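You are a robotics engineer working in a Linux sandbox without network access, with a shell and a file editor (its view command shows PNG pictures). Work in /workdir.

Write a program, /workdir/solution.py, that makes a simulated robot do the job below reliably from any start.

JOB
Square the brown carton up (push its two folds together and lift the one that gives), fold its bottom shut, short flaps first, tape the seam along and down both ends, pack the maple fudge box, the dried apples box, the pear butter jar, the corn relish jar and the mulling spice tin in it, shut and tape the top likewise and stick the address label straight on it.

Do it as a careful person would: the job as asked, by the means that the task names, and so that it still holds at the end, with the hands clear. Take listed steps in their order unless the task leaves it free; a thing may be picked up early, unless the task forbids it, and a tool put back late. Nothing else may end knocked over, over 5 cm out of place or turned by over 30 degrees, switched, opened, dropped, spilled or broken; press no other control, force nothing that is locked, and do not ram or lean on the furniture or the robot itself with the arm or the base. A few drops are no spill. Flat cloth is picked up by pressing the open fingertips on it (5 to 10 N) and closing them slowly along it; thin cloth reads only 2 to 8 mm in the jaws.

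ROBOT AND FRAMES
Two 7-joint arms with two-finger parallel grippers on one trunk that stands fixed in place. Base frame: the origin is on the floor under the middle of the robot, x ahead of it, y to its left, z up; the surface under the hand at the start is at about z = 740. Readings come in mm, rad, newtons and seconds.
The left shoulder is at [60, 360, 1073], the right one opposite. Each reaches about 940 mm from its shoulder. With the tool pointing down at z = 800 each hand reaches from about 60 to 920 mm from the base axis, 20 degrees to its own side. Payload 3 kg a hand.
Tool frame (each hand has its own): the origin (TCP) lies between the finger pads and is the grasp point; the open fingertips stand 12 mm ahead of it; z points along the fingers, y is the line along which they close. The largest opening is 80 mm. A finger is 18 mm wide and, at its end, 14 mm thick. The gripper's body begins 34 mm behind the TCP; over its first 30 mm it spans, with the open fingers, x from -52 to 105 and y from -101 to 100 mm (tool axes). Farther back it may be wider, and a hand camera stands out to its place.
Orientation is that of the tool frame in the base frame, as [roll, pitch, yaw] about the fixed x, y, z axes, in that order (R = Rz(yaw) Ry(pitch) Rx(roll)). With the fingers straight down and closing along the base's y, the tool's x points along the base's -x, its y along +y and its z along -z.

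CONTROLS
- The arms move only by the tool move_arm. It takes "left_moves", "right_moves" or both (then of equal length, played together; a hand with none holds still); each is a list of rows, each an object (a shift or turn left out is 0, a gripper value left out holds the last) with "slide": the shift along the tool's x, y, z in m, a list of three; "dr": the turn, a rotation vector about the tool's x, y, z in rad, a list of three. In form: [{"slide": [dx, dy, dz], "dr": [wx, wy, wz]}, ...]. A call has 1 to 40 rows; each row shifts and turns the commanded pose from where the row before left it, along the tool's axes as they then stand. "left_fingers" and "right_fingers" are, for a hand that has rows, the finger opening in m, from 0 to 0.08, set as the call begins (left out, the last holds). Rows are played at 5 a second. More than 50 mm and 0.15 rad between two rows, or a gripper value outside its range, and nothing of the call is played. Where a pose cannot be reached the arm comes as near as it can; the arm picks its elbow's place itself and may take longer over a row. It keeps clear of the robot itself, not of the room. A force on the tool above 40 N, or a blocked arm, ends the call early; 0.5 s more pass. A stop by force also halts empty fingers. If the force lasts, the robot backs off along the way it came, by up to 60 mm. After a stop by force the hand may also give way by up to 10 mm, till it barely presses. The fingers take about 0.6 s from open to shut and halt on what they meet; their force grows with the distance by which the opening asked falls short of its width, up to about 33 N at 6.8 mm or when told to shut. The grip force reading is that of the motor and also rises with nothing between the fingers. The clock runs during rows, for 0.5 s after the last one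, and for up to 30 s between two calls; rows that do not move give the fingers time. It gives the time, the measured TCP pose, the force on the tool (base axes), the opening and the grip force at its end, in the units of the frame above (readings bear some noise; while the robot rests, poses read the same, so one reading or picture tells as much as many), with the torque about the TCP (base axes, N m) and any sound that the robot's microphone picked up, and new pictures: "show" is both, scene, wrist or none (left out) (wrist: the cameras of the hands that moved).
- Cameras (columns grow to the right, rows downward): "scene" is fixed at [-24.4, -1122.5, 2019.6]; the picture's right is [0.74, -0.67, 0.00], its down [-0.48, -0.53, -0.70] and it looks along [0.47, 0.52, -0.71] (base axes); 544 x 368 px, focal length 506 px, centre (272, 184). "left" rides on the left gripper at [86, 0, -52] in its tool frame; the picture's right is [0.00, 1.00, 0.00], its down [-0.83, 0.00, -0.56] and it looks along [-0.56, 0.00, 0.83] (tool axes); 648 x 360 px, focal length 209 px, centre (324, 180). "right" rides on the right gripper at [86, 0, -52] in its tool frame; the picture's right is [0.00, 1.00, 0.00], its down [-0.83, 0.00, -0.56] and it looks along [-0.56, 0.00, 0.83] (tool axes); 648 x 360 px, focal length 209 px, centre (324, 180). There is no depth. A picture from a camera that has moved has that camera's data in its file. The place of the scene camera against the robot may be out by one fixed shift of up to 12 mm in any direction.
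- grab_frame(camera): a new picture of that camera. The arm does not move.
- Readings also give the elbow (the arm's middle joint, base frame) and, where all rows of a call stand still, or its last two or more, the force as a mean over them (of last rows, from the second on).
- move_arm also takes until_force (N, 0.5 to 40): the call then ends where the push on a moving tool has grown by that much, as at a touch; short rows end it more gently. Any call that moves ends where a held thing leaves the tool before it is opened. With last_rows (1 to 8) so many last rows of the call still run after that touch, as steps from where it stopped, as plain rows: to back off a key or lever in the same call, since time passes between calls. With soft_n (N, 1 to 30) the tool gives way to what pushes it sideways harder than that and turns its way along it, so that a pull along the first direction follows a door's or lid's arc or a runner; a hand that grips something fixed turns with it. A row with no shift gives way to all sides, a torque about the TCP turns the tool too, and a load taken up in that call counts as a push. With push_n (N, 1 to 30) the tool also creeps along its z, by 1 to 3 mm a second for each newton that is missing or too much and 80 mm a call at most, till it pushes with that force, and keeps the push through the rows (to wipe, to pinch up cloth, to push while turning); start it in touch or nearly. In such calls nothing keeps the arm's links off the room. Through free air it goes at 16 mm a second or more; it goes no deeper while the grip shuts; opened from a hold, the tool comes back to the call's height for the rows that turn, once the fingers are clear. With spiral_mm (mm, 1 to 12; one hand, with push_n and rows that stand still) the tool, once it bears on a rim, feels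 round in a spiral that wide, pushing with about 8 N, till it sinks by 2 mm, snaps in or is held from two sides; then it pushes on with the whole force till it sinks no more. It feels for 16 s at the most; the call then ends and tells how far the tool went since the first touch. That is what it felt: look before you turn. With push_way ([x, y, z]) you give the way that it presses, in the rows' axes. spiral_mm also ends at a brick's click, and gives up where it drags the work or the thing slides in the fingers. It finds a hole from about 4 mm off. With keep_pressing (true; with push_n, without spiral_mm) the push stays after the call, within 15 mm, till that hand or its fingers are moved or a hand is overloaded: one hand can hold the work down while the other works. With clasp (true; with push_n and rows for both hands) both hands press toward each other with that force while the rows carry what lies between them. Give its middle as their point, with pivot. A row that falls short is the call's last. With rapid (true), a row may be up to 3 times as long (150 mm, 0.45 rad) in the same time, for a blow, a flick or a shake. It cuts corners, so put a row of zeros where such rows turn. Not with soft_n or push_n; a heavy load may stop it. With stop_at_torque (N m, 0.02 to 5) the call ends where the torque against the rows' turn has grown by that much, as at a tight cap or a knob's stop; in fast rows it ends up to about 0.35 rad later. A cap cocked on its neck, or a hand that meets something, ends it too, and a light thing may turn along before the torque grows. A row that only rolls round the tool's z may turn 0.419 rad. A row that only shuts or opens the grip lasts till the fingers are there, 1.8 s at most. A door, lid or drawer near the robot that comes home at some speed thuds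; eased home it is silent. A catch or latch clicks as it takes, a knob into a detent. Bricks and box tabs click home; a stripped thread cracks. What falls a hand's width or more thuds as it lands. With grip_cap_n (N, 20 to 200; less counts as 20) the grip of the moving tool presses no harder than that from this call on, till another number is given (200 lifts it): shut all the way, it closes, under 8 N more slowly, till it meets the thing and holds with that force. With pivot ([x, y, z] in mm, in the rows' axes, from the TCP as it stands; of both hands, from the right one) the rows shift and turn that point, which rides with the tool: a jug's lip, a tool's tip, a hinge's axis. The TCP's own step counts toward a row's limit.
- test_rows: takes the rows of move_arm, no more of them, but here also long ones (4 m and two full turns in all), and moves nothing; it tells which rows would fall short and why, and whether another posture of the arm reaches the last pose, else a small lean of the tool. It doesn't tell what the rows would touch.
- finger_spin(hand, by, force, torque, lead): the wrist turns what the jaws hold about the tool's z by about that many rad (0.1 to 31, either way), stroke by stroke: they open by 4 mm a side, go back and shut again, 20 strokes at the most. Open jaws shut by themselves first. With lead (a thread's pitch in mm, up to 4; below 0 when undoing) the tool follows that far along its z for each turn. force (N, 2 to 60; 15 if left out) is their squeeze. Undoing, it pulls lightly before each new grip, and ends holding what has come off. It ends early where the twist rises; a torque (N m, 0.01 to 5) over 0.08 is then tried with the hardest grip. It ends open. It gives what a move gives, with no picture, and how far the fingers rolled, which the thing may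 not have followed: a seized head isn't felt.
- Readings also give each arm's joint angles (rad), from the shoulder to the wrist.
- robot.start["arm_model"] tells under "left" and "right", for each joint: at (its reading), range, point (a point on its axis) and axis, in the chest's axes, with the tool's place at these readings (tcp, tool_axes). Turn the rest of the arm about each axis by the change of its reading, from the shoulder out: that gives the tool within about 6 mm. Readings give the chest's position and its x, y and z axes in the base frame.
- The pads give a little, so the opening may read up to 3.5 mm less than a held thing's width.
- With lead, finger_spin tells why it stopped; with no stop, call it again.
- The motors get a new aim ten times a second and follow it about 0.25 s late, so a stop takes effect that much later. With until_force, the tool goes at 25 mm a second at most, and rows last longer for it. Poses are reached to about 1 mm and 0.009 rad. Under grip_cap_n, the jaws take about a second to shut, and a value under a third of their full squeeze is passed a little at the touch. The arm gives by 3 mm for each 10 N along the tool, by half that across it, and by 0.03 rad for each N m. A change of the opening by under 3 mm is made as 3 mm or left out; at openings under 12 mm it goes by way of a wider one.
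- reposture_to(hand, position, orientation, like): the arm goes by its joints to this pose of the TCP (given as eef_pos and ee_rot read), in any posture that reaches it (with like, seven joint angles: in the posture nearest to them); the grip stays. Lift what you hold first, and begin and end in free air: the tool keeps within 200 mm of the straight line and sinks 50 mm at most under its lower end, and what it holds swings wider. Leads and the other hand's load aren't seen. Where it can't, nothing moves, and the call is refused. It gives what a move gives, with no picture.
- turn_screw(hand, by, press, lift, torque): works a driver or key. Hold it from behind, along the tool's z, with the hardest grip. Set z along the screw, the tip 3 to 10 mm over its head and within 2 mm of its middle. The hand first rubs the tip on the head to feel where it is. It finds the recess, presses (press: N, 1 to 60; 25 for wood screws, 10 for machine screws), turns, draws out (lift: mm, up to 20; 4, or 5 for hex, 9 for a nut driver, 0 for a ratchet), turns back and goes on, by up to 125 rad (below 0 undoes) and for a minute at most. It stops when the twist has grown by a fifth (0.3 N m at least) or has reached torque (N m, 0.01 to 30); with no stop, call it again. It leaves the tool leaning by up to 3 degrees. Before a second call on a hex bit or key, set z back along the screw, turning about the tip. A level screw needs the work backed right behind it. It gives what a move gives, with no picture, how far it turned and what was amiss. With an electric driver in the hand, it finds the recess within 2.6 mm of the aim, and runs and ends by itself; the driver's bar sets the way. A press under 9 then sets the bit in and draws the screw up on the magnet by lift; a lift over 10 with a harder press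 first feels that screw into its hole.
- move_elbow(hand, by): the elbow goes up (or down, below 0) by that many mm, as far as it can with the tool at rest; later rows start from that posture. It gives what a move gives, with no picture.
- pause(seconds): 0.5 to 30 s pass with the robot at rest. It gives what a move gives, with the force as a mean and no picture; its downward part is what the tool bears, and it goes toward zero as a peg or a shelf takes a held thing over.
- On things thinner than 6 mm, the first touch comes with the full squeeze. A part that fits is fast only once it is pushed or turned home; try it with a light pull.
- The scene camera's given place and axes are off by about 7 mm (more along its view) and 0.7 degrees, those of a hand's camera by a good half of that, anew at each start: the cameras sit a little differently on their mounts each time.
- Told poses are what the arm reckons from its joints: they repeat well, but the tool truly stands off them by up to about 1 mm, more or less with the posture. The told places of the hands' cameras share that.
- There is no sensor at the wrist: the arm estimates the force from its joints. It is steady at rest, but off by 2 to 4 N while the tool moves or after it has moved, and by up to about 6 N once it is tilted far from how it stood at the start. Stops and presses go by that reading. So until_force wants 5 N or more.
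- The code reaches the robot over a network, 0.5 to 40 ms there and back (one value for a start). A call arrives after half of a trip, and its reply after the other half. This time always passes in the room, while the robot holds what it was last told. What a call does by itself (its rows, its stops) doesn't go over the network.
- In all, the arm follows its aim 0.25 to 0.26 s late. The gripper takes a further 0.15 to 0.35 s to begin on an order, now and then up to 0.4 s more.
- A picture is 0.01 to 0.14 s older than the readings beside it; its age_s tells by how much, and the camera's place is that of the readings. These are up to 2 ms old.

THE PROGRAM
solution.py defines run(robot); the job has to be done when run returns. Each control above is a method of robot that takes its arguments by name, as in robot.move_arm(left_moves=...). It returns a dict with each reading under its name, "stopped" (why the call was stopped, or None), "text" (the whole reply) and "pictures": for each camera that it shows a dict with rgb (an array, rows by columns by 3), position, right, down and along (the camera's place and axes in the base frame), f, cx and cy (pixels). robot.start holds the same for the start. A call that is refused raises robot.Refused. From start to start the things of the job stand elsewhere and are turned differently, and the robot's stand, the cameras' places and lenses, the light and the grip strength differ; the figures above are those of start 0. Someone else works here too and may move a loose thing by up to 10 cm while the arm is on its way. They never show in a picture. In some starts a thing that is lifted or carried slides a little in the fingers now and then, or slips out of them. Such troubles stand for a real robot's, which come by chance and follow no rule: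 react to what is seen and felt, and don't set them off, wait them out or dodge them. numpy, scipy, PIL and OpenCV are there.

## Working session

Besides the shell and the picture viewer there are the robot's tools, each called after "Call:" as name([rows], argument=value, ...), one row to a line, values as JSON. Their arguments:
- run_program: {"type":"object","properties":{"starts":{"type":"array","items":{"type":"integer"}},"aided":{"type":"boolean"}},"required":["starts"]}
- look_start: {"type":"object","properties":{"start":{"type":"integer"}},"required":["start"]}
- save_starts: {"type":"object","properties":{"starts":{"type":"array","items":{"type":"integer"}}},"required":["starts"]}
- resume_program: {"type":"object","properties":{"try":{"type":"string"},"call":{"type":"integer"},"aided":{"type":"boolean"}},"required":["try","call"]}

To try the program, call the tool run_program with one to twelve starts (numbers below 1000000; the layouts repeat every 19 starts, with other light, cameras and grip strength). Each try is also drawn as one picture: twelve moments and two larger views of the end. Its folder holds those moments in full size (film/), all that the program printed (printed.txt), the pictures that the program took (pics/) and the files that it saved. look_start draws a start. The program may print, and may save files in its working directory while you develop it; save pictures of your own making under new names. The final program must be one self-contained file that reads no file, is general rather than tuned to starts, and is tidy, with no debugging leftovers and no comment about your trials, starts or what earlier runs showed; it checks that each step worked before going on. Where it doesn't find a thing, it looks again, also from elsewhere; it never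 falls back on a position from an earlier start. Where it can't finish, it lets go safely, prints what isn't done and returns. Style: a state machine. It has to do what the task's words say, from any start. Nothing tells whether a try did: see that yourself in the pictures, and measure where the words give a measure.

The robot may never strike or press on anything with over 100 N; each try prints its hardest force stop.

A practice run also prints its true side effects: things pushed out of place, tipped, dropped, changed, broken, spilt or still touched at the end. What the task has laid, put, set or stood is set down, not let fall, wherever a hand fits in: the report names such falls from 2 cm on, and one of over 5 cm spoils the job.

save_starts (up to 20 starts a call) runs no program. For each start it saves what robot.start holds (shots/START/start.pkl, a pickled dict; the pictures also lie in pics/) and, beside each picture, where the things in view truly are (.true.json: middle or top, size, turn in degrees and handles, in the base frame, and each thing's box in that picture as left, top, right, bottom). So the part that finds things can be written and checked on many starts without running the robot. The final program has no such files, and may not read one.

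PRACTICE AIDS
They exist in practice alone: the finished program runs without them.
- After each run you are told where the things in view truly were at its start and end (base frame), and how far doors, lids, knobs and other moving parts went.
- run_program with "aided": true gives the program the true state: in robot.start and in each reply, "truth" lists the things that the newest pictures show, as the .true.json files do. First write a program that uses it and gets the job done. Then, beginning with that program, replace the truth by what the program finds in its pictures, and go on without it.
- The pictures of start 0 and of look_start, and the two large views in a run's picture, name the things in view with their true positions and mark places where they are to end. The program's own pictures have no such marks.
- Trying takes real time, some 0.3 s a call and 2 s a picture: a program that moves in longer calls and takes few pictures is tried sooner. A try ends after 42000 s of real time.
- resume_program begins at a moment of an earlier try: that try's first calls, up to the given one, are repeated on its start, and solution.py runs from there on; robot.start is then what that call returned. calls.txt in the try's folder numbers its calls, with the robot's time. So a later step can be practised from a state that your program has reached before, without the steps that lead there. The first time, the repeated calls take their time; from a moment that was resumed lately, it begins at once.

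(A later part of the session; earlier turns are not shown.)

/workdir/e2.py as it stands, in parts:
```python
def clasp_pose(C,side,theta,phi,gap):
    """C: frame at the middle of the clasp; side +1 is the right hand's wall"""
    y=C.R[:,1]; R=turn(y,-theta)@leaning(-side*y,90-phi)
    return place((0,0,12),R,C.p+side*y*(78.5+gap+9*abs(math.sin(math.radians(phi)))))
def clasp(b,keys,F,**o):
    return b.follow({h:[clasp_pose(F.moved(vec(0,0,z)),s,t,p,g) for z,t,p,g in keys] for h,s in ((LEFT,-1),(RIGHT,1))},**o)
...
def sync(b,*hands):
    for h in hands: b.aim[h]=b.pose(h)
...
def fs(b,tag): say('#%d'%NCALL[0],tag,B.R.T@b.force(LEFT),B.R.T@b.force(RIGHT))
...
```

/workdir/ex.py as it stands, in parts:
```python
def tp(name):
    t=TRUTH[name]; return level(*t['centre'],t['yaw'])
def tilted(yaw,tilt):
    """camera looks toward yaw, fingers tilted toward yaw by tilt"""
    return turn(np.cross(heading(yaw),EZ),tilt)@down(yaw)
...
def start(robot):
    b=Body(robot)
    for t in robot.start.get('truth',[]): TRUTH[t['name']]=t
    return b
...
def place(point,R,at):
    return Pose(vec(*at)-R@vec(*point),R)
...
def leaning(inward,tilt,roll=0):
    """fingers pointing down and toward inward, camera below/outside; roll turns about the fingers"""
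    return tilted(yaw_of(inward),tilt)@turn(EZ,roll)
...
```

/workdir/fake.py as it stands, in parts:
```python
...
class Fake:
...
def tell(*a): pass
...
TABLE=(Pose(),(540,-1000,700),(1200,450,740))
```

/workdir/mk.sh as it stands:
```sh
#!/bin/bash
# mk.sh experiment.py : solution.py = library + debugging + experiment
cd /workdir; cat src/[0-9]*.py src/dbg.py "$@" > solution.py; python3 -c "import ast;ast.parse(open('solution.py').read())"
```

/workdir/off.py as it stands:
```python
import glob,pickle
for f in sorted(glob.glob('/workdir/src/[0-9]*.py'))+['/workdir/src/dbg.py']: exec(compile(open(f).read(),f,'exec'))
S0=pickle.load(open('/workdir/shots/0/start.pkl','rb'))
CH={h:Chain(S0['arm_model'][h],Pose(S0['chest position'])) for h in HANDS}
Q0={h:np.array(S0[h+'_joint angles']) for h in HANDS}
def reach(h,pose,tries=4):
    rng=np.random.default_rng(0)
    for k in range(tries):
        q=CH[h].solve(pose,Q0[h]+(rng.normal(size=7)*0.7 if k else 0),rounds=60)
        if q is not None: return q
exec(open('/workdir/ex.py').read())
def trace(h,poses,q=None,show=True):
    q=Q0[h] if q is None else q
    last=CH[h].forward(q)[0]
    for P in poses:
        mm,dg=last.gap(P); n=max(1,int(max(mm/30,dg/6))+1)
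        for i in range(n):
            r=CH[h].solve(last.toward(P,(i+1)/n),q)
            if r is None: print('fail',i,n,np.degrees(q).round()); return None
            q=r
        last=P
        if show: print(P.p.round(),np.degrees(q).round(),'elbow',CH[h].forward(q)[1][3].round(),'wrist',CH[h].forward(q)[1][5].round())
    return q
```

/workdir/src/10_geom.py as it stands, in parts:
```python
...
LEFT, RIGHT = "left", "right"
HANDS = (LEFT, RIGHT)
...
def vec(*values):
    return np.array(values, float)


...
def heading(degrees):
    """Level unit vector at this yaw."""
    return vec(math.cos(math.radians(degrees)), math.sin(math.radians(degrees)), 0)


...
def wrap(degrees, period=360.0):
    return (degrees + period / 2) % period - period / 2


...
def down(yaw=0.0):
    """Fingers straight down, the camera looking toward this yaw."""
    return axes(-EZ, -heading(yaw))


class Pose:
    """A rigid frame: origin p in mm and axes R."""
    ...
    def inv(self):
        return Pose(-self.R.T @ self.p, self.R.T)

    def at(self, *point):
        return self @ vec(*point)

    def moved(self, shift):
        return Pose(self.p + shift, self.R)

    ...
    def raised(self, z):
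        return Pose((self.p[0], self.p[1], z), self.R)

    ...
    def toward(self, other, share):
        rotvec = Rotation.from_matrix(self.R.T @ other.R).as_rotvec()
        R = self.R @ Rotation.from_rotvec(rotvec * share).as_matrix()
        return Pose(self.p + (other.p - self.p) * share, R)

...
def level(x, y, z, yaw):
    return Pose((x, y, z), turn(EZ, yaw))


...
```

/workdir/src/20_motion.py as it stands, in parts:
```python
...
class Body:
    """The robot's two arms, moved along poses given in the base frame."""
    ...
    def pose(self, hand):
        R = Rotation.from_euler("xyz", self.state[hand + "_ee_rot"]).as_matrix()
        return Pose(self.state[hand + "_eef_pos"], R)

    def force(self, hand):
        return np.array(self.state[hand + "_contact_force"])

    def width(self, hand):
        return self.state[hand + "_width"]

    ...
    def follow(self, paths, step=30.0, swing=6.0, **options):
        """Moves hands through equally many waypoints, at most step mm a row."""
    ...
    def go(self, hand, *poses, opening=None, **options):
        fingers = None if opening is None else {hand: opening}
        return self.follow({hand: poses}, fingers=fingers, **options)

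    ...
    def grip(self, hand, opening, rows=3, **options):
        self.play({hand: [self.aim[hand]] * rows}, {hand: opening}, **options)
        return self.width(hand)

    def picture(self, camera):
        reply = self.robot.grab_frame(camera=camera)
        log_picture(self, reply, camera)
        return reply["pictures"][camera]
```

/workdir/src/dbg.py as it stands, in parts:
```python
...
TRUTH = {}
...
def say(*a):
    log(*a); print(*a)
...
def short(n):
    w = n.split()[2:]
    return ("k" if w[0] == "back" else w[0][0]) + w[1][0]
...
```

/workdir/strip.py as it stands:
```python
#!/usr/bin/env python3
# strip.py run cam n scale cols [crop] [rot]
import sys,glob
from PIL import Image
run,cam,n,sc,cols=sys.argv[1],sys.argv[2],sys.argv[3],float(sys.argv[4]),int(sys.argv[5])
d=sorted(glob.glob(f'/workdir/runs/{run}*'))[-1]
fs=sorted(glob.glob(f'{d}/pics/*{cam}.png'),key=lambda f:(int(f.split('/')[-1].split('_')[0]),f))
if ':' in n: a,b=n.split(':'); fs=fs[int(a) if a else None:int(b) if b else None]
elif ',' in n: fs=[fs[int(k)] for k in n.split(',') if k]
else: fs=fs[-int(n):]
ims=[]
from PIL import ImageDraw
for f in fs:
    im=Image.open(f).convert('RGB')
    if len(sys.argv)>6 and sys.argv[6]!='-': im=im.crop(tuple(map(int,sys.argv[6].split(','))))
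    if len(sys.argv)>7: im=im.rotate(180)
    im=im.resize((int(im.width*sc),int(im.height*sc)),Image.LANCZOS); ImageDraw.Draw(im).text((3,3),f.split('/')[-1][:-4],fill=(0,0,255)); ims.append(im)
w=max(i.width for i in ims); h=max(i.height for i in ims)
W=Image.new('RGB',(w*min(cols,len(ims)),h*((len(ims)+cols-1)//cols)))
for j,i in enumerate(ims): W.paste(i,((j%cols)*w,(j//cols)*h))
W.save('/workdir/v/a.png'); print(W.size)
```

Call:
resume_program(try="047_start9", call=184, aided=true)

```text
start 9: the program ran to its end; ended at 354 s after 24 calls; force stops 0; side effects: parcel label feed is still touched; picture: runs/048_start9/film.png
truly, at the start (base frame, mm): brown carton middle [727.0, -182.0, 742.0], turned -106.0 degrees; maple fudge box middle [707.0, 4.0, 758.0], turned 53.0 degrees; brown carton inside top [680.0, -169.0, 818.0], turned -106.0 degrees; dried apples box middle [704.0, 121.0, 762.0], turned 91.0 degrees; pear butter jar middle [726.0, 271.0, 763.0], turned 123.0 degrees; corn relish jar middle [620.0, 98.0, 763.0], turned -109.0 degrees; mulling spice tin middle [610.0, 195.0, 760.0], turned 166.0 degrees; address label middle [881.0, 99.0, 815.0], turned -112.0 degrees; brown carton back bottom flap middle [596.0, -301.0, 751.0], turned to 0.0 degrees (shut 90.0, open 0.0); brown carton back wall middle [687.0, -327.0, 751.0], turned to 178.0 degrees (shut 90.0, open 0.0); brown carton front bottom flap middle [637.0, -157.0, 742.0], turned to 0.0 degrees (shut 90.0, open 0.0); brown carton back top flap middle [777.0, -352.0, 751.0], turned to 0.0 degrees (shut 90.0, open 0.0); brown carton left bottom flap middle [649.0, -129.0, 748.0], turned to 0.0 degrees (shut 90.0, open 0.0); brown carton left wall middle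 [735.0, -153.0, 748.0], turned to 2.0 degrees (shut 90.0, open 0.0); label feeder middle [905.0, 89.0, 777.0], turned -112.0 degrees; brown carton front top flap middle [818.0, -208.0, 742.0], turned to 0.0 degrees (shut 90.0, open 0.0)
truly, at the end (base frame, mm): brown carton middle [626.0, -172.0, 871.0], turned -26.0 degrees; maple fudge box middle [690.0, 370.0, 758.0], turned 0.0 degrees; brown carton inside top [660.0, -103.0, 921.0], turned -26.0 degrees; dried apples box middle [790.0, 370.0, 762.0], turned 180.0 degrees; corn relish jar middle [601.0, 371.0, 763.0], turned -89.0 degrees; address label middle [881.0, 99.0, 815.0], turned -112.0 degrees; brown carton back wall middle [699.0, -36.0, 871.0], turned to 92.5 degrees (shut 90.0, open 0.0); brown carton back bottom flap middle [683.0, -71.0, 927.0], turned to 90.0 degrees (shut 90.0, open 0.0); brown carton front bottom flap middle [643.0, -137.0, 927.0], turned to 90.0 degrees (shut 90.0, open 0.0); brown carton back top flap middle [699.0, -37.0, 778.0], turned to 0.3 degrees (shut 90.0, open 0.0); brown carton front top flap middle [626.0, -172.0, 778.0], turned to 0.2 degrees (shut 90.0, open 0.0); brown carton right bottom flap middle [725.0, -133.0, 923.0], turned to 89.7 degrees (shut 90.0, open 0.0); brown carton left bottom flap middle [600.0, -75.0, 923.0], turned to 89.7 degrees (shut 90.0, open 0.0); brown carton left wall middle [567.0, -57.0, 871.0], turned to 87.5 degrees (shut 90.0, open 0.0); brown carton left top flap middle [567.0, -57.0, 782.0], turned to -0.0 degrees (shut 90.0, open 0.0); label feeder middle [905.0, 89.0, 777.0], turned -112.0 degrees
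truly, parts that move: brown carton back bottom flap turns from 90 (shut) to 0 (open) degrees: 0 at the start, 0 to 90 on the way, 90 at the end; brown carton back wall turns from 90 (shut) to 0 (open) degrees: 178 at the start, 92.5 to 178 on the way, 92.5 at the end; brown carton front bottom flap turns from 90 (shut) to 0 (open) degrees: 0 at the start, 0 to 90 on the way, 90 at the end; brown carton back top flap turns from 90 (shut) to 0 (open) degrees: 0 at the start, 0 to 0.6 on the way, 0.3 at the end; brown carton left bottom flap turns from 90 (shut) to 0 (open) degrees: 0 at the start, 0 to 89.7 on the way, 89.7 at the end; brown carton left wall turns from 90 (shut) to 0 (open) degrees: 2 at the start, 2 to 87.5 on the way, 87.5 at the end; brown carton front top flap turns from 90 (shut) to 0 (open) degrees: 0 at the start, -0.1 to 1.1 on the way, 0.2 at the end; brown carton left top flap turns from 90 (shut) to 0 (open) degrees: -0 at the start, -0 to -0 on the way, -0 at the end
#1 free [ 0.5 -1.4 -1.2] [ 2.2  0.6 -0.4]
#2 clasp 25 -6 [ -1.2 -11.8  -1.4] [ 2.5 12.  -1. ]
#3 up [ -0.2 -11.1  -0.3] [ 1.8 10.9 -1.2]
#4  [626, -171, 871] -26.0 90 fb=90 ft=1 kb=90 kt=0 kw=92 lb=89 rb=89 rw=87
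#7 free [-0.  -1.1 -0.9] [1.8 0.9 0. ]
#8 clasp 0 -3 [-0.9 -9.8 -1.3] [3.4 9.3 2.5]
#9 up [-1.2 -9.2 -3. ] [ 1.4  7.9 -3.1]
#10  [627, -171, 890] -26.0 90 fb=90 ft=0 kb=90 kt=0 kw=92 lb=89 lw=87 rb=89 rw=87
#13 free [-0.8 -1.8 -1. ] [ 1.3 -0.6  0.2]
#14 clasp 0 -6 [ -1.3 -13.2  -1.2] [ 2.7 13.2  4. ]
#15 up [ -0.3 -12.2  -3.6] [ 1.  10.5 -1.8]
#16  [627, -171, 890] -26.0 90 fb=90 ft=0 kb=90 kt=0 kw=92 lb=89 lw=87 rb=89 rw=87
#19 free [-0.  -1.3 -0.7] [ 2.4 -0.4 -1.1]
#20 clasp -10 -4 [ -0.9 -10.5  -2.1] [3.7 9.1 0.3]
#21 up [-0.5 -9.6 -1.3] [ 2.3  5.5 -3.9]
#22  [627, -171, 891] -26.0 90 fb=90 kb=90 kt=0 kw=92 lb=89 lt=0 lw=87 rb=89 rw=87
```

```bash
cd /workdir; cat > e1.py <<'E'
def run(robot):
    global B
    b=start(robot); B=level(663,-104,740,154); F=B
    for phi,g in ((25,-4),(15,-4),(8,-4),(-18,-4)):
        z=150 if phi>-15 else 165
        clasp(b,[(z,0,phi,12)],F,step=10); sync(b,*HANDS)
        clasp(b,[(z,0,phi,g)],F,step=4); fs(b,'clasp %d %d'%(phi,g))
        clasp(b,[(z+15,0,phi,g)],F,step=4); b.picture('scene'); say(b.seen['brown carton']['centre'])
        clasp(b,[(z,0,phi,g),(z,0,phi,12)],F,step=5)
E
./mk.sh ex.py e0.py e2.py e1.py; python3 - <<'E'
from PIL import Image
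a=Image.open('/workdir/runs/043_start9/pics/194_left.png').convert('RGB').crop((190,225,270,305)).resize((480,480),Image.BICUBIC)
b=Image.open('/workdir/runs/043_start9/pics/194_left.png').convert('RGB').crop((380,225,460,305)).resize((480,480),Image.BICUBIC)
W=Image.new('RGB',(960,480)); W.paste(a,(0,0)); W.paste(b,(480,0)); W.point(lambda v:min(255,int(255*(v/255)**0.6))).save('/workdir/v/a.png')
E
```

```text
(no output)
```

Call:
resume_program(try="048_start9", call=196, aided=true)

```text
start 9: the program ran to its end; ended at 364 s after 20 calls; force stops 0; side effects: none; picture: runs/049_start9/film.png
truly, at the start (base frame, mm): brown carton middle [727.0, -182.0, 742.0], turned -106.0 degrees; maple fudge box middle [707.0, 4.0, 758.0], turned 53.0 degrees; brown carton inside top [680.0, -169.0, 818.0], turned -106.0 degrees; dried apples box middle [704.0, 121.0, 762.0], turned 91.0 degrees; pear butter jar middle [726.0, 271.0, 763.0], turned 123.0 degrees; corn relish jar middle [620.0, 98.0, 763.0], turned -109.0 degrees; mulling spice tin middle [610.0, 195.0, 760.0], turned 166.0 degrees; address label middle [881.0, 99.0, 815.0], turned -112.0 degrees; brown carton back bottom flap middle [596.0, -301.0, 751.0], turned to 0.0 degrees (shut 90.0, open 0.0); brown carton back wall middle [687.0, -327.0, 751.0], turned to 178.0 degrees (shut 90.0, open 0.0); brown carton front bottom flap middle [637.0, -157.0, 742.0], turned to 0.0 degrees (shut 90.0, open 0.0); brown carton back top flap middle [777.0, -352.0, 751.0], turned to 0.0 degrees (shut 90.0, open 0.0); brown carton left bottom flap middle [649.0, -129.0, 748.0], turned to 0.0 degrees (shut 90.0, open 0.0); brown carton left wall middle [735.0, -153.0, 748.0], turned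 to 2.0 degrees (shut 90.0, open 0.0); label feeder middle [905.0, 89.0, 777.0], turned -112.0 degrees; brown carton front top flap middle [818.0, -208.0, 742.0], turned to 0.0 degrees (shut 90.0, open 0.0)
truly, at the end (base frame, mm): brown carton middle [627.0, -172.0, 871.0], turned -26.0 degrees; maple fudge box middle [690.0, 370.0, 758.0], turned 0.0 degrees; brown carton inside top [661.0, -103.0, 921.0], turned -26.0 degrees; dried apples box middle [790.0, 370.0, 762.0], turned 180.0 degrees; corn relish jar middle [601.0, 371.0, 763.0], turned -89.0 degrees; address label middle [881.0, 99.0, 815.0], turned -112.0 degrees; brown carton back wall middle [700.0, -37.0, 871.0], turned to 92.5 degrees (shut 90.0, open 0.0); brown carton back bottom flap middle [683.0, -71.0, 927.0], turned to 90.0 degrees (shut 90.0, open 0.0); brown carton front bottom flap middle [644.0, -138.0, 927.0], turned to 90.0 degrees (shut 90.0, open 0.0); brown carton front top flap middle [627.0, -172.0, 778.0], turned to 0.2 degrees (shut 90.0, open 0.0); brown carton back top flap middle [700.0, -37.0, 778.0], turned to 0.8 degrees (shut 90.0, open 0.0); brown carton left bottom flap middle [601.0, -76.0, 923.0], turned to 89.7 degrees (shut 90.0, open 0.0); brown carton right bottom flap middle [726.0, -133.0, 923.0], turned to 89.7 degrees (shut 90.0, open 0.0); brown carton left wall middle [567.0, -57.0, 871.0], turned to 87.5 degrees (shut 90.0, open 0.0); brown carton right wall middle [760.0, -151.0, 871.0], turned to 87.5 degrees (shut 90.0, open 0.0); brown carton left top flap middle [567.0, -57.0, 782.0], turned to -0.0 degrees (shut 90.0, open 0.0)
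truly, parts that move: brown carton back bottom flap turns from 90 (shut) to 0 (open) degrees: 0 at the start, 0 to 90 on the way, 90 at the end; brown carton back wall turns from 90 (shut) to 0 (open) degrees: 178 at the start, 92.5 to 178 on the way, 92.5 at the end; brown carton front bottom flap turns from 90 (shut) to 0 (open) degrees: 0 at the start, 0 to 90 on the way, 90 at the end; brown carton back top flap turns from 90 (shut) to 0 (open) degrees: 0 at the start, 0 to 0.8 on the way, 0.8 at the end; brown carton left bottom flap turns from 90 (shut) to 0 (open) degrees: 0 at the start, 0 to 89.7 on the way, 89.7 at the end; brown carton left wall turns from 90 (shut) to 0 (open) degrees: 2 at the start, 2 to 87.5 on the way, 87.5 at the end; brown carton front top flap turns from 90 (shut) to 0 (open) degrees: 0 at the start, 0 to 1.1 on the way, 0.2 at the end; brown carton right bottom flap turns from 90 (shut) to 0 (open) degrees: 89.7 at the start, 89.7 to 89.7 on the way, 89.7 at the end
#2 clasp 25 -4 [ 0.1 -8.1 -1.5] [1.2 8.8 0.2]
[626.0, -171.0, 871.0]
#7 clasp 15 -4 [-1.  -9.5 -2.3] [3.3 8.6 1.3]
[628.0, -171.0, 886.0]
#12 clasp 8 -4 [-3.7 -8.5  0.7] [ 1.7  8.8 -0.4]
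[627.0, -172.0, 885.0]
#17 clasp -18 -4 [ -0.6 -10.4  -1.5] [2.7 9.9 0.9]
[628.0, -172.0, 886.0]
```

View /workdir/v/a.png

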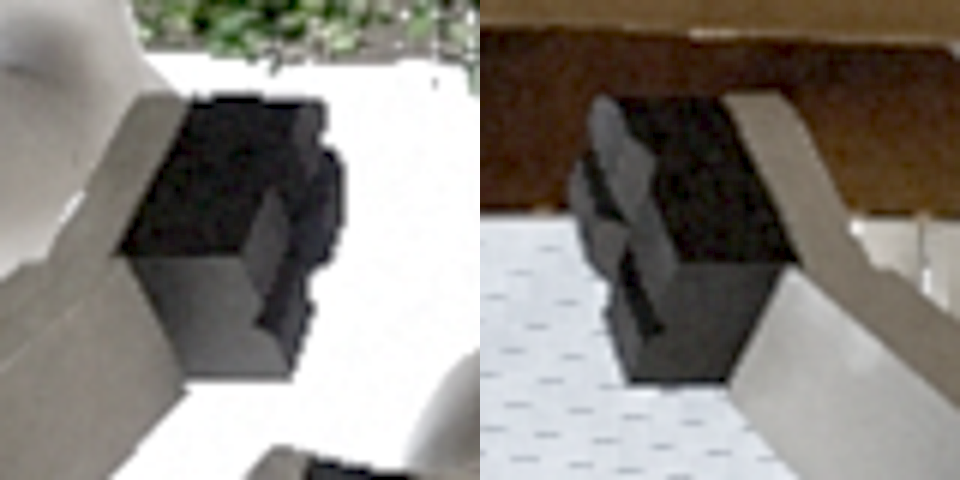

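```bash
cd /workdir; cat >> e2.py <<'E'
def flip2(b,F0,F1,z0=135,g=-4):
    both=lambda F,z,t,p,g:{h:clasp_pose(F.moved(vec(0,0,z)),s,t,p,g) for h,s in ((LEFT,-1),(RIGHT,1))}
    def run_(keys,**o):
        ps=[both(*k) for k in keys]; return b.follow({h:[p[h] for p in ps] for h in HANDS},**o)
    run_([(F0,z0,0,13,12)],step=10); sync(b,*HANDS)
    run_([(F0,z0,0,13,g)],step=4); fs(b,'clasp')
    run_([(F0,z0+40,0,13,g)],step=6); tell(b,'up','scene')
    z1=186.5-z0
    K=[(F0.toward(F1,min(1,t/60)),np.interp(t,[0,40,100,180],[z0+40,190,180,z1+40]),t,np.interp(t,[0,90],[13,-13]),g) for t in range(10,181,10)]
    run_(K,step=12,swing=4); fs(b,'rolled'); tell(b,'','scene')
    run_([(F1,z1,180,-13,g)],step=6); fs(b,'down')
    run_([(F1,z1,180,-13,10)],step=4); run_([(F1,130,180,-25,50),(F1,300,180,-55,110)]); tell(b,'done','scene')
E
cat > e1.py <<'E'
def run(robot):
    global B
    b=start(robot); B=level(663,-104,740,154)
    flip2(b,B,level(648,-110,740,165))
E
cat > /tmp/t3.py <<'E'
exec(open('/workdir/fake.py').read()); exec(open('/workdir/e0.py').read()); exec(open('/workdir/e2.py').read()); exec(open('/workdir/e1.py').read())
f=Fake({LEFT:np.radians([2,64,24,63,44,76,-119]),RIGHT:np.radians([-3,23,8,129,104,51,-151])},(80,80)); f.obst={'table':TABLE,'feeder':(level(905,89,740,-112),(-60,-80,0),(60,60,75))}
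run(f)
E
python3 /tmp/t3.py; ./mk.sh ex.py e0.py e2.py e1.py
```

```text
1  L[-1 70 28 58 48 82 -121] R[-7 27 9 129 109 64 -158]  
2  L[0 70 28 60 49 80 -121] R[-6 27 9 128 110 63 -158]  
3  L[-1 65 29 63 50 80 -120] R[-6 22 10 130 109 62 -153]  
4  L[-3 52 28 92 77 61 -6] R[-14 29 15 128 106 66 -26]  
5  L[3 60 20 81 68 68 45] R[-13 37 14 120 93 66 23]  
6  L[4 65 20 77 67 68 44] R[-13 43 13 117 93 65 20]  
7  L[3 65 19 77 67 69 44] R[-14 43 12 117 92 66 20]  Lbody3-feeder:8
8  L[12 28 4 87 36 70 76] R[-8 -2 6 129 44 55 76]  Lbody3-feeder:8
```

Call:
resume_program(try="047_start9", call=184, aided=true)

```text
start 9: the program ran to its end; ended at 346 s after 11 calls; force stops 0; side effects: none; picture: runs/050_start9/film.png
truly, at the start (base frame, mm): brown carton middle [727.0, -182.0, 742.0], turned -106.0 degrees; maple fudge box middle [707.0, 4.0, 758.0], turned 53.0 degrees; brown carton inside top [680.0, -169.0, 818.0], turned -106.0 degrees; dried apples box middle [704.0, 121.0, 762.0], turned 91.0 degrees; pear butter jar middle [726.0, 271.0, 763.0], turned 123.0 degrees; corn relish jar middle [620.0, 98.0, 763.0], turned -109.0 degrees; mulling spice tin middle [610.0, 195.0, 760.0], turned 166.0 degrees; address label middle [881.0, 99.0, 815.0], turned -112.0 degrees; brown carton back bottom flap middle [596.0, -301.0, 751.0], turned to 0.0 degrees (shut 90.0, open 0.0); brown carton back wall middle [687.0, -327.0, 751.0], turned to 178.0 degrees (shut 90.0, open 0.0); brown carton front bottom flap middle [637.0, -157.0, 742.0], turned to 0.0 degrees (shut 90.0, open 0.0); brown carton back top flap middle [777.0, -352.0, 751.0], turned to 0.0 degrees (shut 90.0, open 0.0); brown carton left bottom flap middle [649.0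, -129.0, 748.0], turned to 0.0 degrees (shut 90.0, open 0.0); brown carton left wall middle [735.0, -153.0, 748.0], turned to 2.0 degrees (shut 90.0, open 0.0); label feeder middle [905.0, 89.0, 777.0], turned -112.0 degrees; brown carton front top flap middle [818.0, -208.0, 742.0], turned to 0.0 degrees (shut 90.0, open 0.0)
truly, at the end (base frame, mm): brown carton middle [632.0, -185.0, 797.0], turned 165.0 degrees; brown carton inside top [651.0, -110.0, 748.0], turned 165.0 degrees; mulling spice tin middle [610.0, 195.0, 760.0], turned 166.0 degrees; address label middle [881.0, 99.0, 815.0], turned -112.0 degrees; brown carton back top flap middle [664.0, -35.0, 891.0], turned to 0.6 degrees (shut 90.0, open 0.0); brown carton front top flap middle [632.0, -185.0, 891.0], turned to 0.1 degrees (shut 90.0, open 0.0); brown carton right top flap middle [545.0, -82.0, 887.0], turned to -0.0 degrees (shut 90.0, open 0.0); brown carton left top flap middle [751.0, -137.0, 887.0], turned to -0.0 degrees (shut 90.0, open 0.0); brown carton back wall middle [665.0, -35.0, 797.0], turned to 92.5 degrees (shut 90.0, open 0.0); brown carton right wall middle [545.0, -82.0, 797.0], turned to 87.5 degrees (shut 90.0, open 0.0); brown carton left wall middle [751.0, -137.0, 797.0], turned to 87.5 degrees (shut 90.0, open 0.0); brown carton back bottom flap middle [655.0, -71.0, 742.0], turned to 90.0 degrees (shut 90.0, open 0.0); brown carton front bottom flap middle [641.0, -148.0, 742.0], turned to 90.0 degrees (shut 90.0, open 0.0); brown carton right bottom flap middle [582.0, -91.0, 745.0], turned to 89.7 degrees (shut 90.0, open 0.0); brown carton left bottom flap middle [714.0, -129.0, 745.0], turned to 89.7 degrees (shut 90.0, open 0.0); red tape gun middle [763.0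, -575.0, 769.0], turned 21.0 degrees
truly, parts that move: brown carton back bottom flap turns from 90 (shut) to 0 (open) degrees: 0 at the start, 0 to 90 on the way, 90 at the end; brown carton back wall turns from 90 (shut) to 0 (open) degrees: 178 at the start, 92.5 to 178 on the way, 92.5 at the end; brown carton front bottom flap turns from 90 (shut) to 0 (open) degrees: 0 at the start, 0 to 90 on the way, 90 at the end; brown carton back top flap turns from 90 (shut) to 0 (open) degrees: 0 at the start, 0 to 0.6 on the way, 0.6 at the end; brown carton left bottom flap turns from 90 (shut) to 0 (open) degrees: 0 at the start, 0 to 89.7 on the way, 89.7 at the end; brown carton left wall turns from 90 (shut) to 0 (open) degrees: 2 at the start, 2 to 87.5 on the way, 87.5 at the end; brown carton front top flap turns from 90 (shut) to 0 (open) degrees: 0 at the start, 0 to 1.1 on the way, 0.1 at the end; brown carton right bottom flap turns from 90 (shut) to 0 (open) degrees: 89.7 at the start, 89.7 to 89.7 on the way, 89.7 at the end
#2 clasp [-2.3 -9.4 -2.2] [2.3 9.6 0.4]
#4 up [627, -171, 910] -26.0 89 fb=90 ft=0 kb=90 kt=0 kw=92 lb=89 lt=0 lw=87 rb=89 rt=0 rw=87
#6 rolled [-0.4 -8.6 -1.1] [0.2 6.3 0.6]
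#7  [632, -184, 834] 165.0 90 fb=90 ft=0 kb=90 kt=0 kw=92 lb=89 lt=0 lw=87 rb=89 rt=0 rw=87
#8 down [ 2.7 -7.5  2.3] [1.2 6.5 6.1]
#11 done [632, -185, 797] 165.0 90 fb=90 ft=0 kb=90 kt=0 kw=92 lt=0 lw=87 rt=0 rw=87
```

```bash
cd /workdir; cat > e3.py <<'E'
def sc(b): return math.sin(math.radians(b)),math.cos(math.radians(b))
def out_pose(side,b,r,tilt=15):
    s,c=sc(b); edge=np.interp(b,[-100,-50],[-9,9])
    return place((edge,0,12),leaning(-side*B.R[:,1],tilt),B.at(0,side*(76.75-r*s-1.75*c),top-1.75+r*c-1.75*s))
SIDES=((LEFT,-1),(RIGHT,1))
def fold_out(b,last=-150):
    b.follow({h:[Pose(B.at(0,s*220,330),down(-15))] for h,s in SIDES},fingers={LEFT:60,RIGHT:60})
    b.follow({h:[out_pose(s,6,130)] for h,s in SIDES}); sync(b,*HANDS)
    b.follow({h:[out_pose(s,8,60)] for h,s in SIDES},step=15)
    for keys in (((0,60),(-20,58),(-45,55),(-70,52),(-90,50)),((-105,48),(-120,46)),((-135,45),),((last,45),)):
        b.follow({h:[out_pose(s,*k) for k in keys] for h,s in SIDES},step=6); fs(b,keys[-1]); tell(b,'',RIGHT)
    b.follow({h:[out_pose(s,*k) for k in ((-120,50),(-90,55),(-60,70),(-50,130))] for h,s in SIDES},step=10); tell(b,'out','scene',LEFT,RIGHT)
E
cat > e1.py <<'E'
def run(robot):
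    global B,top
    b=start(robot); B=level(648,-110,740,165); top=114.5
    fold_out(b)
    say([(short(n),t['pivot']) for n,t in TRUTH.items() if 'top flap' in n])
E
cat > /tmp/t3.py <<'E'
exec(open('/workdir/fake.py').read())
for f_ in ('e0','e2','e3','e1'): exec(open('/workdir/%s.py'%f_).read())
f=Fake({LEFT:np.radians([12,28,4,87,36,70,76]),RIGHT:np.radians([-8,-2,6,129,44,55,76])},(80,80)); f.obst={'table':TABLE,'feeder':(level(864,-47,740,-98),(-60,-80,0),(60,60,75))}
run(f)
E
python3 /tmp/t3.py; ./mk.sh ex.py e0.py e2.py e3.py e1.py
```

```text
1  L[16 27 7 81 -3 72 9] R[-5 -2 9 122 0 61 19]  
2  L[11 37 27 82 -2 59 -71] R[-1 12 18 118 13 43 -68]  
3  L[11 42 26 85 -3 52 -72] R[-1 18 18 121 13 35 -70]  
4  L[5 44 25 91 -3 46 -79] R[-6 21 17 128 17 27 -81]  
5  L[6 47 24 90 -4 44 -79] R[-6 24 17 127 17 24 -81]  
6  L[7 48 24 90 -4 43 -79] R[-5 26 17 127 17 23 -80]  
7  L[8 49 24 89 -4 42 -78] R[-4 27 16 126 16 22 -79]  
8  L[1 36 27 91 -1 54 -82] R[-10 8 17 130 19 39 -83]  
```

Call:
resume_program(try="050_start9", call=195, aided=true)

```text
start 9: the program ran to its end; ended at 368 s after 15 calls; force stops 0; side effects: none; picture: runs/051_start9/film.png
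truly, at the start (base frame, mm): brown carton middle [727.0, -182.0, 742.0], turned -106.0 degrees; maple fudge box middle [707.0, 4.0, 758.0], turned 53.0 degrees; brown carton inside top [680.0, -169.0, 818.0], turned -106.0 degrees; dried apples box middle [704.0, 121.0, 762.0], turned 91.0 degrees; pear butter jar middle [726.0, 271.0, 763.0], turned 123.0 degrees; corn relish jar middle [620.0, 98.0, 763.0], turned -109.0 degrees; mulling spice tin middle [610.0, 195.0, 760.0], turned 166.0 degrees; address label middle [881.0, 99.0, 815.0], turned -112.0 degrees; brown carton back bottom flap middle [596.0, -301.0, 751.0], turned to 0.0 degrees (shut 90.0, open 0.0); brown carton back wall middle [687.0, -327.0, 751.0], turned to 178.0 degrees (shut 90.0, open 0.0); brown carton front bottom flap middle [637.0, -157.0, 742.0], turned to 0.0 degrees (shut 90.0, open 0.0); brown carton back top flap middle [777.0, -352.0, 751.0], turned to 0.0 degrees (shut 90.0, open 0.0); brown carton left bottom flap middle [649.0, -129.0, 748.0], turned to 0.0 degrees (shut 90.0, open 0.0); brown carton left wall middle [735.0, -153.0, 748.0], turned to 2.0 degrees (shut 90.0, open 0.0); label feeder middle [905.0, 89.0, 777.0], turned -112.0 degrees; brown carton front top flap middle [818.0, -208.0, 742.0], turned to 0.0 degrees (shut 90.0, open 0.0)
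truly, at the end (base frame, mm): brown carton middle [631.0, -184.0, 797.0], turned 165.0 degrees; dried apples box middle [790.0, 370.0, 762.0], turned 180.0 degrees; address label middle [881.0, 99.0, 815.0], turned -112.0 degrees; brown carton back top flap middle [674.0, 1.0, 862.0], turned to -75.9 degrees (shut 90.0, open 0.0); brown carton front top flap middle [621.0, -220.0, 863.0], turned to -74.3 degrees (shut 90.0, open 0.0); brown carton back wall middle [665.0, -34.0, 797.0], turned to 92.5 degrees (shut 90.0, open 0.0); brown carton right top flap middle [545.0, -82.0, 887.0], turned to -0.0 degrees (shut 90.0, open 0.0); brown carton left top flap middle [751.0, -137.0, 887.0], turned to -0.0 degrees (shut 90.0, open 0.0); brown carton back bottom flap middle [655.0, -71.0, 742.0], turned to 90.0 degrees (shut 90.0, open 0.0); brown carton right wall middle [545.0, -82.0, 797.0], turned to 87.5 degrees (shut 90.0, open 0.0); brown carton left wall middle [751.0, -137.0, 797.0], turned to 87.5 degrees (shut 90.0, open 0.0); brown carton right bottom flap middle [582.0, -90.0, 745.0], turned to 89.7 degrees (shut 90.0, open 0.0); label feeder middle [905.0, 89.0, 777.0], turned -112.0 degrees; red tape gun middle [763.0, -575.0, 769.0], turned 21.0 degrees
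truly, parts that move: brown carton back bottom flap turns from 90 (shut) to 0 (open) degrees: 0 at the start, 0 to 90 on the way, 90 at the end; brown carton back wall turns from 90 (shut) to 0 (open) degrees: 178 at the start, 92.5 to 178 on the way, 92.5 at the end; brown carton front bottom flap turns from 90 (shut) to 0 (open) degrees: 0 at the start, 0 to 90 on the way, 90 at the end; brown carton back top flap turns from 90 (shut) to 0 (open) degrees: 0 at the start, -147.3 to 0.6 on the way, -75.9 at the end; brown carton left bottom flap turns from 90 (shut) to 0 (open) degrees: 0 at the start, 0 to 89.7 on the way, 89.7 at the end; brown carton left wall turns from 90 (shut) to 0 (open) degrees: 2 at the start, 2 to 87.5 on the way, 87.5 at the end; brown carton front top flap turns from 90 (shut) to 0 (open) degrees: 0 at the start, -143.7 to 1.1 on the way, -74.3 at the end; brown carton right bottom flap turns from 90 (shut) to 0 (open) degrees: 89.7 at the start, 89.7 to 89.7 on the way, 89.7 at the end
#4 (-90, 50) [0.6 2.7 4.5] [ 1.2 -1.5  5. ]
#5  [632, -185, 797] 165.0 90 fb=90 ft=-91 kb=90 kt=-92 kw=92 lb=89 lt=0 lw=87 rb=89 rt=0 rw=87
#6 (-120, 46) [-0.  -2.2  4.9] [2.8 5.  4.7]
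#7  [632, -185, 797] 165.0 90 fb=90 ft=-115 kb=90 kt=-117 kw=92 lb=89 lt=0 lw=87 rb=89 rt=0 rw=87
#8 (-135, 45) [-1.  -4.3  4.1] [2.3 6.1 3.3]
#9  [632, -184, 797] 165.0 90 fb=90 ft=-130 kb=90 kt=-132 kw=92 lb=89 lt=0 lw=87 rb=89 rt=0 rw=87
#10 (-150, 45) [-2.4 -5.9  1.9] [1.5 6.4 1.1]
#11  [632, -184, 797] 165.0 90 fb=90 ft=-143 kb=90 kt=-147 kw=92 lb=89 lt=0 lw=87 rb=89 rt=0 rw=87
#15 out [631, -184, 797] 165.0 90 fb=90 ft=-74 kb=90 kt=-75 kw=92 lb=89 lt=0 lw=87 rb=89 rt=0 rw=87
[('kt', [665.0, -34.0, 853.0]), ('ft', [631.0, -184.0, 853.0]), ('rt', [545.0, -82.0, 849.0]), ('lt', [751.0, -137.0, 849.0])]
```

```bash
cd /workdir; cat >> e3.py <<'E'
HEIGHT={'maple fudge box':36,'dried apples box':44,'pear butter jar':47,'corn relish jar':47,'mulling spice tin':40}
WIDTH={'maple fudge box':48,'dried apples box':50,'pear butter jar':48,'corn relish jar':48,'mulling spice tin':54}
def pack(b,name,x,y,end,pitch,over=9,lean=0,off=0):
    """end=+1: camera at the near end"""
    it=tp(name); h=LEFT
    ty=B.yaw-180 if end>0 else B.yaw-360
    py=(it.yaw if 'box' in name else ty); py=ty+wrap(py-ty,180)
    pt=(0,0,12-over/2)
    g=place(pt,tilted(py,pitch-lean),vec(*it.p[:2],740+HEIGHT[name]-over/2)-heading(py)*off)
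    mid=Pose((600,150,1000),down((py+ty)/2))
    b.go(h,Pose((600,200,1000),down(-100)),g.raised(900),opening=WIDTH[name]+22); sync(b,h); b.go(h,g.raised(820),g,step=15); w=b.grip(h,0,grip_cap_n=20)
    t=place(pt,tilted(ty,pitch),B.at(x,y,0)); z=822+abs(pitch)*0.25
    b.go(h,g.raised(830),step=10); b.go(h,g.raised(980),t.raised(980),step=25); sync(b,h)
    b.go(h,t.raised(860),step=20); b.go(h,t.raised(z),step=6); say(name,w,b.width(h),b.force(h),b.pose(h).p[2]-z)
    b.grip(h,WIDTH[name]+4,grip_cap_n=200); b.go(h,t.raised(860),step=10); b.go(h,t.raised(1000))
    b.picture(h); s=b.seen.get(name); say('  ->',s and (B.inv()@vec(*s['centre']),s['yaw'],s['tilt']),b.seen.get('brown carton',{}).get('centre'))
E
cat > e1.py <<'E'
def run(robot):
    global B,top
    b=start(robot); B=level(648,-109.5,740,165); top=114.5
    b.follow({LEFT:[Pose((600,200,1100),down(-100))],RIGHT:[Pose((560,-450,1100),down(0))]}); b.picture(LEFT); b.picture('scene')
    pack(b,'maple fudge box',-28,28,1,12,lean=28,off=28)
    pack(b,'pear butter jar',-62,-28,1,14)
    pack(b,'mulling spice tin',-2,-24,1,-10)
    pack(b,'dried apples box',55,28,-1,10)
    pack(b,'corn relish jar',62,-28,-1,14)
E
cat > /tmp/t3.py <<'E'
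exec(open('/workdir/fake.py').read())
for f_ in ('e0','e2','e3','e1'): exec(open('/workdir/%s.py'%f_).read())
f=Fake({LEFT:np.radians([1,36,27,91,-1,54,-82]),RIGHT:np.radians([-10,8,17,130,19,39,-83])},(80,80)); F=level(648,-109.5,740,165)
f.obst={'table':TABLE,'s1':(F,(105,-71,0),(108.5,71,184)),'s2':(F,(-108.5,-71,0),(-105,71,184)),'w1':(F,(-105,75,0),(105,78.5,114.7)),'w2':(F,(-105,-78.5,0),(105,-75,114.7))}; f.limit=4
for n,p,y in (('maple fudge box',(690,370),0),('dried apples box',(790,370),180),('pear butter jar',(726,271),0),('corn relish jar',(601,371),0),('mulling spice tin',(610,195),0)): TRUTH[n]={'centre':(*p,760),'yaw':y}
Body.seen={}
run(f)
E
python3 /tmp/t3.py | grep -E "UNR|:" ; ./mk.sh ex.py e0.py e2.py e3.py e1.py
```

```text
7  L[32 53 12 72 -20 46 36]  Lcam-s1:3
8  L[32 57 12 71 -21 43 37]  Lbody1-w1:3 Lbody1-w2:3 Lcam-s1:3
9  L[32 57 12 71 -21 43 37]  Lfing-w1:1 Lbody1-w2:3 Lcam-s1:3
10  L[32 53 12 72 -20 46 36]  Lfing-w1:1 Lcam-s1:3
18  L[30 58 9 70 -18 41 31]  Lbody1-w2:2 Lbody1-w1:2
19  L[30 58 9 70 -18 41 31]  Lfing-w2:1 Lbody1-w1:2
20  L[29 54 9 71 -18 43 30]  Lfing-w2:1
28  L[26 62 18 57 -13 71 26]  Lbody1-w1:3 Lbody1-w2:3
29  L[26 62 18 57 -13 71 26]  Lfing-w2:0 Lbody1-w1:3
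30  L[26 59 18 58 -12 74 26]  Lfing-w2:0
38  L[18 59 36 72 -28 67 -141]  Lbody1-w1:3 Lbody1-w2:3
39  L[18 59 36 72 -28 67 -141]  Lfing-w1:2 Lbody1-w2:3
40  L[17 56 37 72 -27 70 -141]  Lfing-w1:2
48  L[14 55 33 78 -23 68 -146]  Lbody1-w2:2 Lbody1-w1:2
49  L[14 55 33 78 -23 68 -146]  Lfing-w2:1 Lbody1-w1:2
50  L[13 52 34 78 -22 71 -146]  Lfing-w2:1
```

```bash
cd /workdir; sed -i "s/pack(b,'maple fudge box',-28,28,1,12,lean=28,off=28)/pack(b,'maple fudge box',-45,28,1,-3,lean=-26,off=28)/" e1.py; ./mk.sh ex.py e0.py e2.py e3.py e1.py
```

```text
(no output)
```

Call:
resume_program(try="051_start9", call=210, aided=true)

```text
start 9: the program ran to its end; ended at 499 s after 58 calls; force stops 1, the hardest at 43 N; side effects: dried apples box was let fall 3 cm into its place; pear butter jar was let fall 3 cm into its place; mulling spice tin was let fall 3 cm into its place; picture: runs/052_start9/film.png
truly, at the start (base frame, mm): brown carton middle [727.0, -182.0, 742.0], turned -106.0 degrees; maple fudge box middle [707.0, 4.0, 758.0], turned 53.0 degrees; brown carton inside top [680.0, -169.0, 818.0], turned -106.0 degrees; dried apples box middle [704.0, 121.0, 762.0], turned 91.0 degrees; pear butter jar middle [726.0, 271.0, 763.0], turned 123.0 degrees; corn relish jar middle [620.0, 98.0, 763.0], turned -109.0 degrees; mulling spice tin middle [610.0, 195.0, 760.0], turned 166.0 degrees; address label middle [881.0, 99.0, 815.0], turned -112.0 degrees; brown carton back bottom flap middle [596.0, -301.0, 751.0], turned to 0.0 degrees (shut 90.0, open 0.0); brown carton back wall middle [687.0, -327.0, 751.0], turned to 178.0 degrees (shut 90.0, open 0.0); brown carton front bottom flap middle [637.0, -157.0, 742.0], turned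 to 0.0 degrees (shut 90.0, open 0.0); brown carton back top flap middle [777.0, -352.0, 751.0], turned to 0.0 degrees (shut 90.0, open 0.0); brown carton left bottom flap middle [649.0, -129.0, 748.0], turned to 0.0 degrees (shut 90.0, open 0.0); brown carton left wall middle [735.0, -153.0, 748.0], turned to 2.0 degrees (shut 90.0, open 0.0); label feeder middle [905.0, 89.0, 777.0], turned -112.0 degrees; brown carton front top flap middle [818.0, -208.0, 742.0], turned to 0.0 degrees (shut 90.0, open 0.0)
truly, at the end (base frame, mm): brown carton middle [624.0, -178.0, 798.0], turned 165.0 degrees; maple fudge box middle [683.0, 347.0, 758.0], turned -3.0 degrees; brown carton inside top [645.0, -104.0, 748.0], turned 165.0 degrees; dried apples box middle [586.0, -115.0, 769.0], turned 161.0 degrees; pear butter jar middle [705.0, -91.0, 771.0], turned 122.0 degrees; corn relish jar middle [595.0, -65.0, 771.0], turned -94.0 degrees; mulling spice tin middle [650.0, -84.0, 764.0], turned 163.0 degrees; address label middle [881.0, 99.0, 815.0], turned -112.0 degrees; brown carton right top flap middle [538.0, -75.0, 888.0], turned to -0.0 degrees (shut 90.0, open 0.0); brown carton back top flap middle [668.0, 8.0, 862.0], turned to -75.9 degrees (shut 90.0, open 0.0); brown carton left top flap middle [745.0, -131.0, 888.0], turned to -0.0 degrees (shut 90.0, open 0.0); brown carton front top flap middle [615.0, -213.0, 864.0], turned to -73.6 degrees (shut 90.0, open 0.0); brown carton right wall middle [538.0, -75.0, 798.0], turned to 87.4 degrees (shut 90.0, open 0.0); brown carton back wall middle [659.0, -28.0, 797.0], turned to 92.6 degrees (shut 90.0, open 0.0); brown carton right bottom flap middle [576.0, -84.0, 746.0], turned to 89.7 degrees (shut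 90.0, open 0.0); brown carton left wall middle [745.0, -131.0, 798.0], turned to 87.4 degrees (shut 90.0, open 0.0)
truly, parts that move: brown carton back bottom flap turns from 90 (shut) to 0 (open) degrees: 0 at the start, 0 to 90 on the way, 89.8 at the end; brown carton back wall turns from 90 (shut) to 0 (open) degrees: 178 at the start, 92.5 to 178 on the way, 92.6 at the end; brown carton front bottom flap turns from 90 (shut) to 0 (open) degrees: 0 at the start, 0 to 90 on the way, 90 at the end; brown carton back top flap turns from 90 (shut) to 0 (open) degrees: 0 at the start, -147.3 to 0.6 on the way, -75.9 at the end; brown carton left bottom flap turns from 90 (shut) to 0 (open) degrees: 0 at the start, 0 to 89.7 on the way, 89.7 at the end; brown carton left wall turns from 90 (shut) to 0 (open) degrees: 2 at the start, 2 to 87.5 on the way, 87.4 at the end; brown carton front top flap turns from 90 (shut) to 0 (open) degrees: 0 at the start, -143.7 to 0.1 on the way, -73.6 at the end; brown carton right top flap turns from 90 (shut) to 0 (open) degrees: -0 at the start, -0 to -0 on the way, -0 at the end
  #5 t=378 L[660 370 790] e[ 1.   0.5 11.5]/0.6 F[-2.5  0.7  6.2] w69.9 stopped in row 9 (left hand): the force on the tool passed its limit at 43 N (the readings are from after the stop); the commanded pose is now the measured one
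  #8 t=390 L[ 684 -128  978] e[-0.9 20.2 -1.5]/1.6 F[ 1.2 -0.6  1.1] w0.0 left hand out of reach, approached as far as the arm can: row 27 (row 27: the arm is stretched; short by 21.0 mm and 0.017 rad)
  #9 t=391 L[ 682 -139  902] e[-2.2  8.9 42.1]/0.7 F[ 1.9 -0.6  0.5] w0.0 left hand out of reach, approached as far as the arm can: row 5 (row 5: the arm is stretched; short by 9.0 mm and 0.0 rad)
  #10 t=393 L[ 682 -142  873] e[-2.8  6.4 50.5]/0.5 F[ 0.8 -0.2  0.9] w0.0 left hand out of reach, approached as far as the arm can: row 6 (row 6: the arm is stretched; short by 6.0 mm and 0.0 rad)
maple fudge box 0.0 0.0 [ 0.8 -0.2  0.9] 50.549999999999955
  #12 t=395 L[ 681 -142  871] e[-3.7  6.  10.8]/0.6 F[ 1.2 -0.5  0.7] w51.7 left hand out of reach, approached as far as the arm can: row 1 (row 1: the arm is stretched; short by 5.0 mm and 0.0 rad)
  #13 t=396 L[ 681 -142  897] e[  -4.     6.3 -102.8]/0.5 F[0.6 0.6 1.1] w51.7 left hand out of reach, approached as far as the arm can: row 2 (row 2: the arm is stretched; short by 26.0 mm and 0.0 rad)
  -> None [631.0, -184.0, 797.0]
pear butter jar 44.9 44.9 [ 0.4 -0.4  1.5] 0.6000000000000227
  -> (array([-57.5, -32.5,  31. ]), 123.0, 0) [634.0, -182.0, 797.0]
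mulling spice tin 53.2 53.2 [0.2 1.2 2.7] 1.2000000000000455
  -> (array([ -1.6, -24.8,  24. ]), 164.0, 0) [633.0, -181.0, 798.0]
dried apples box 48.5 48.5 [2.7 0.8 2.5] 1.0
  -> (array([53.2, 29.3, 29. ]), 163.0, 0) [632.0, -189.0, 798.0]
corn relish jar 45.1 45.1 [ 0.3 -0.6  1.3] 0.7000000000000455
  -> (array([ 62.7, -29.3,  31. ]), -94.0, 0) [624.0, -178.0, 798.0]
```

```bash
cd /workdir; python3 strip.py 052 left 5 0.9 3 160,20,490,300
```

```text
(891, 504)
```

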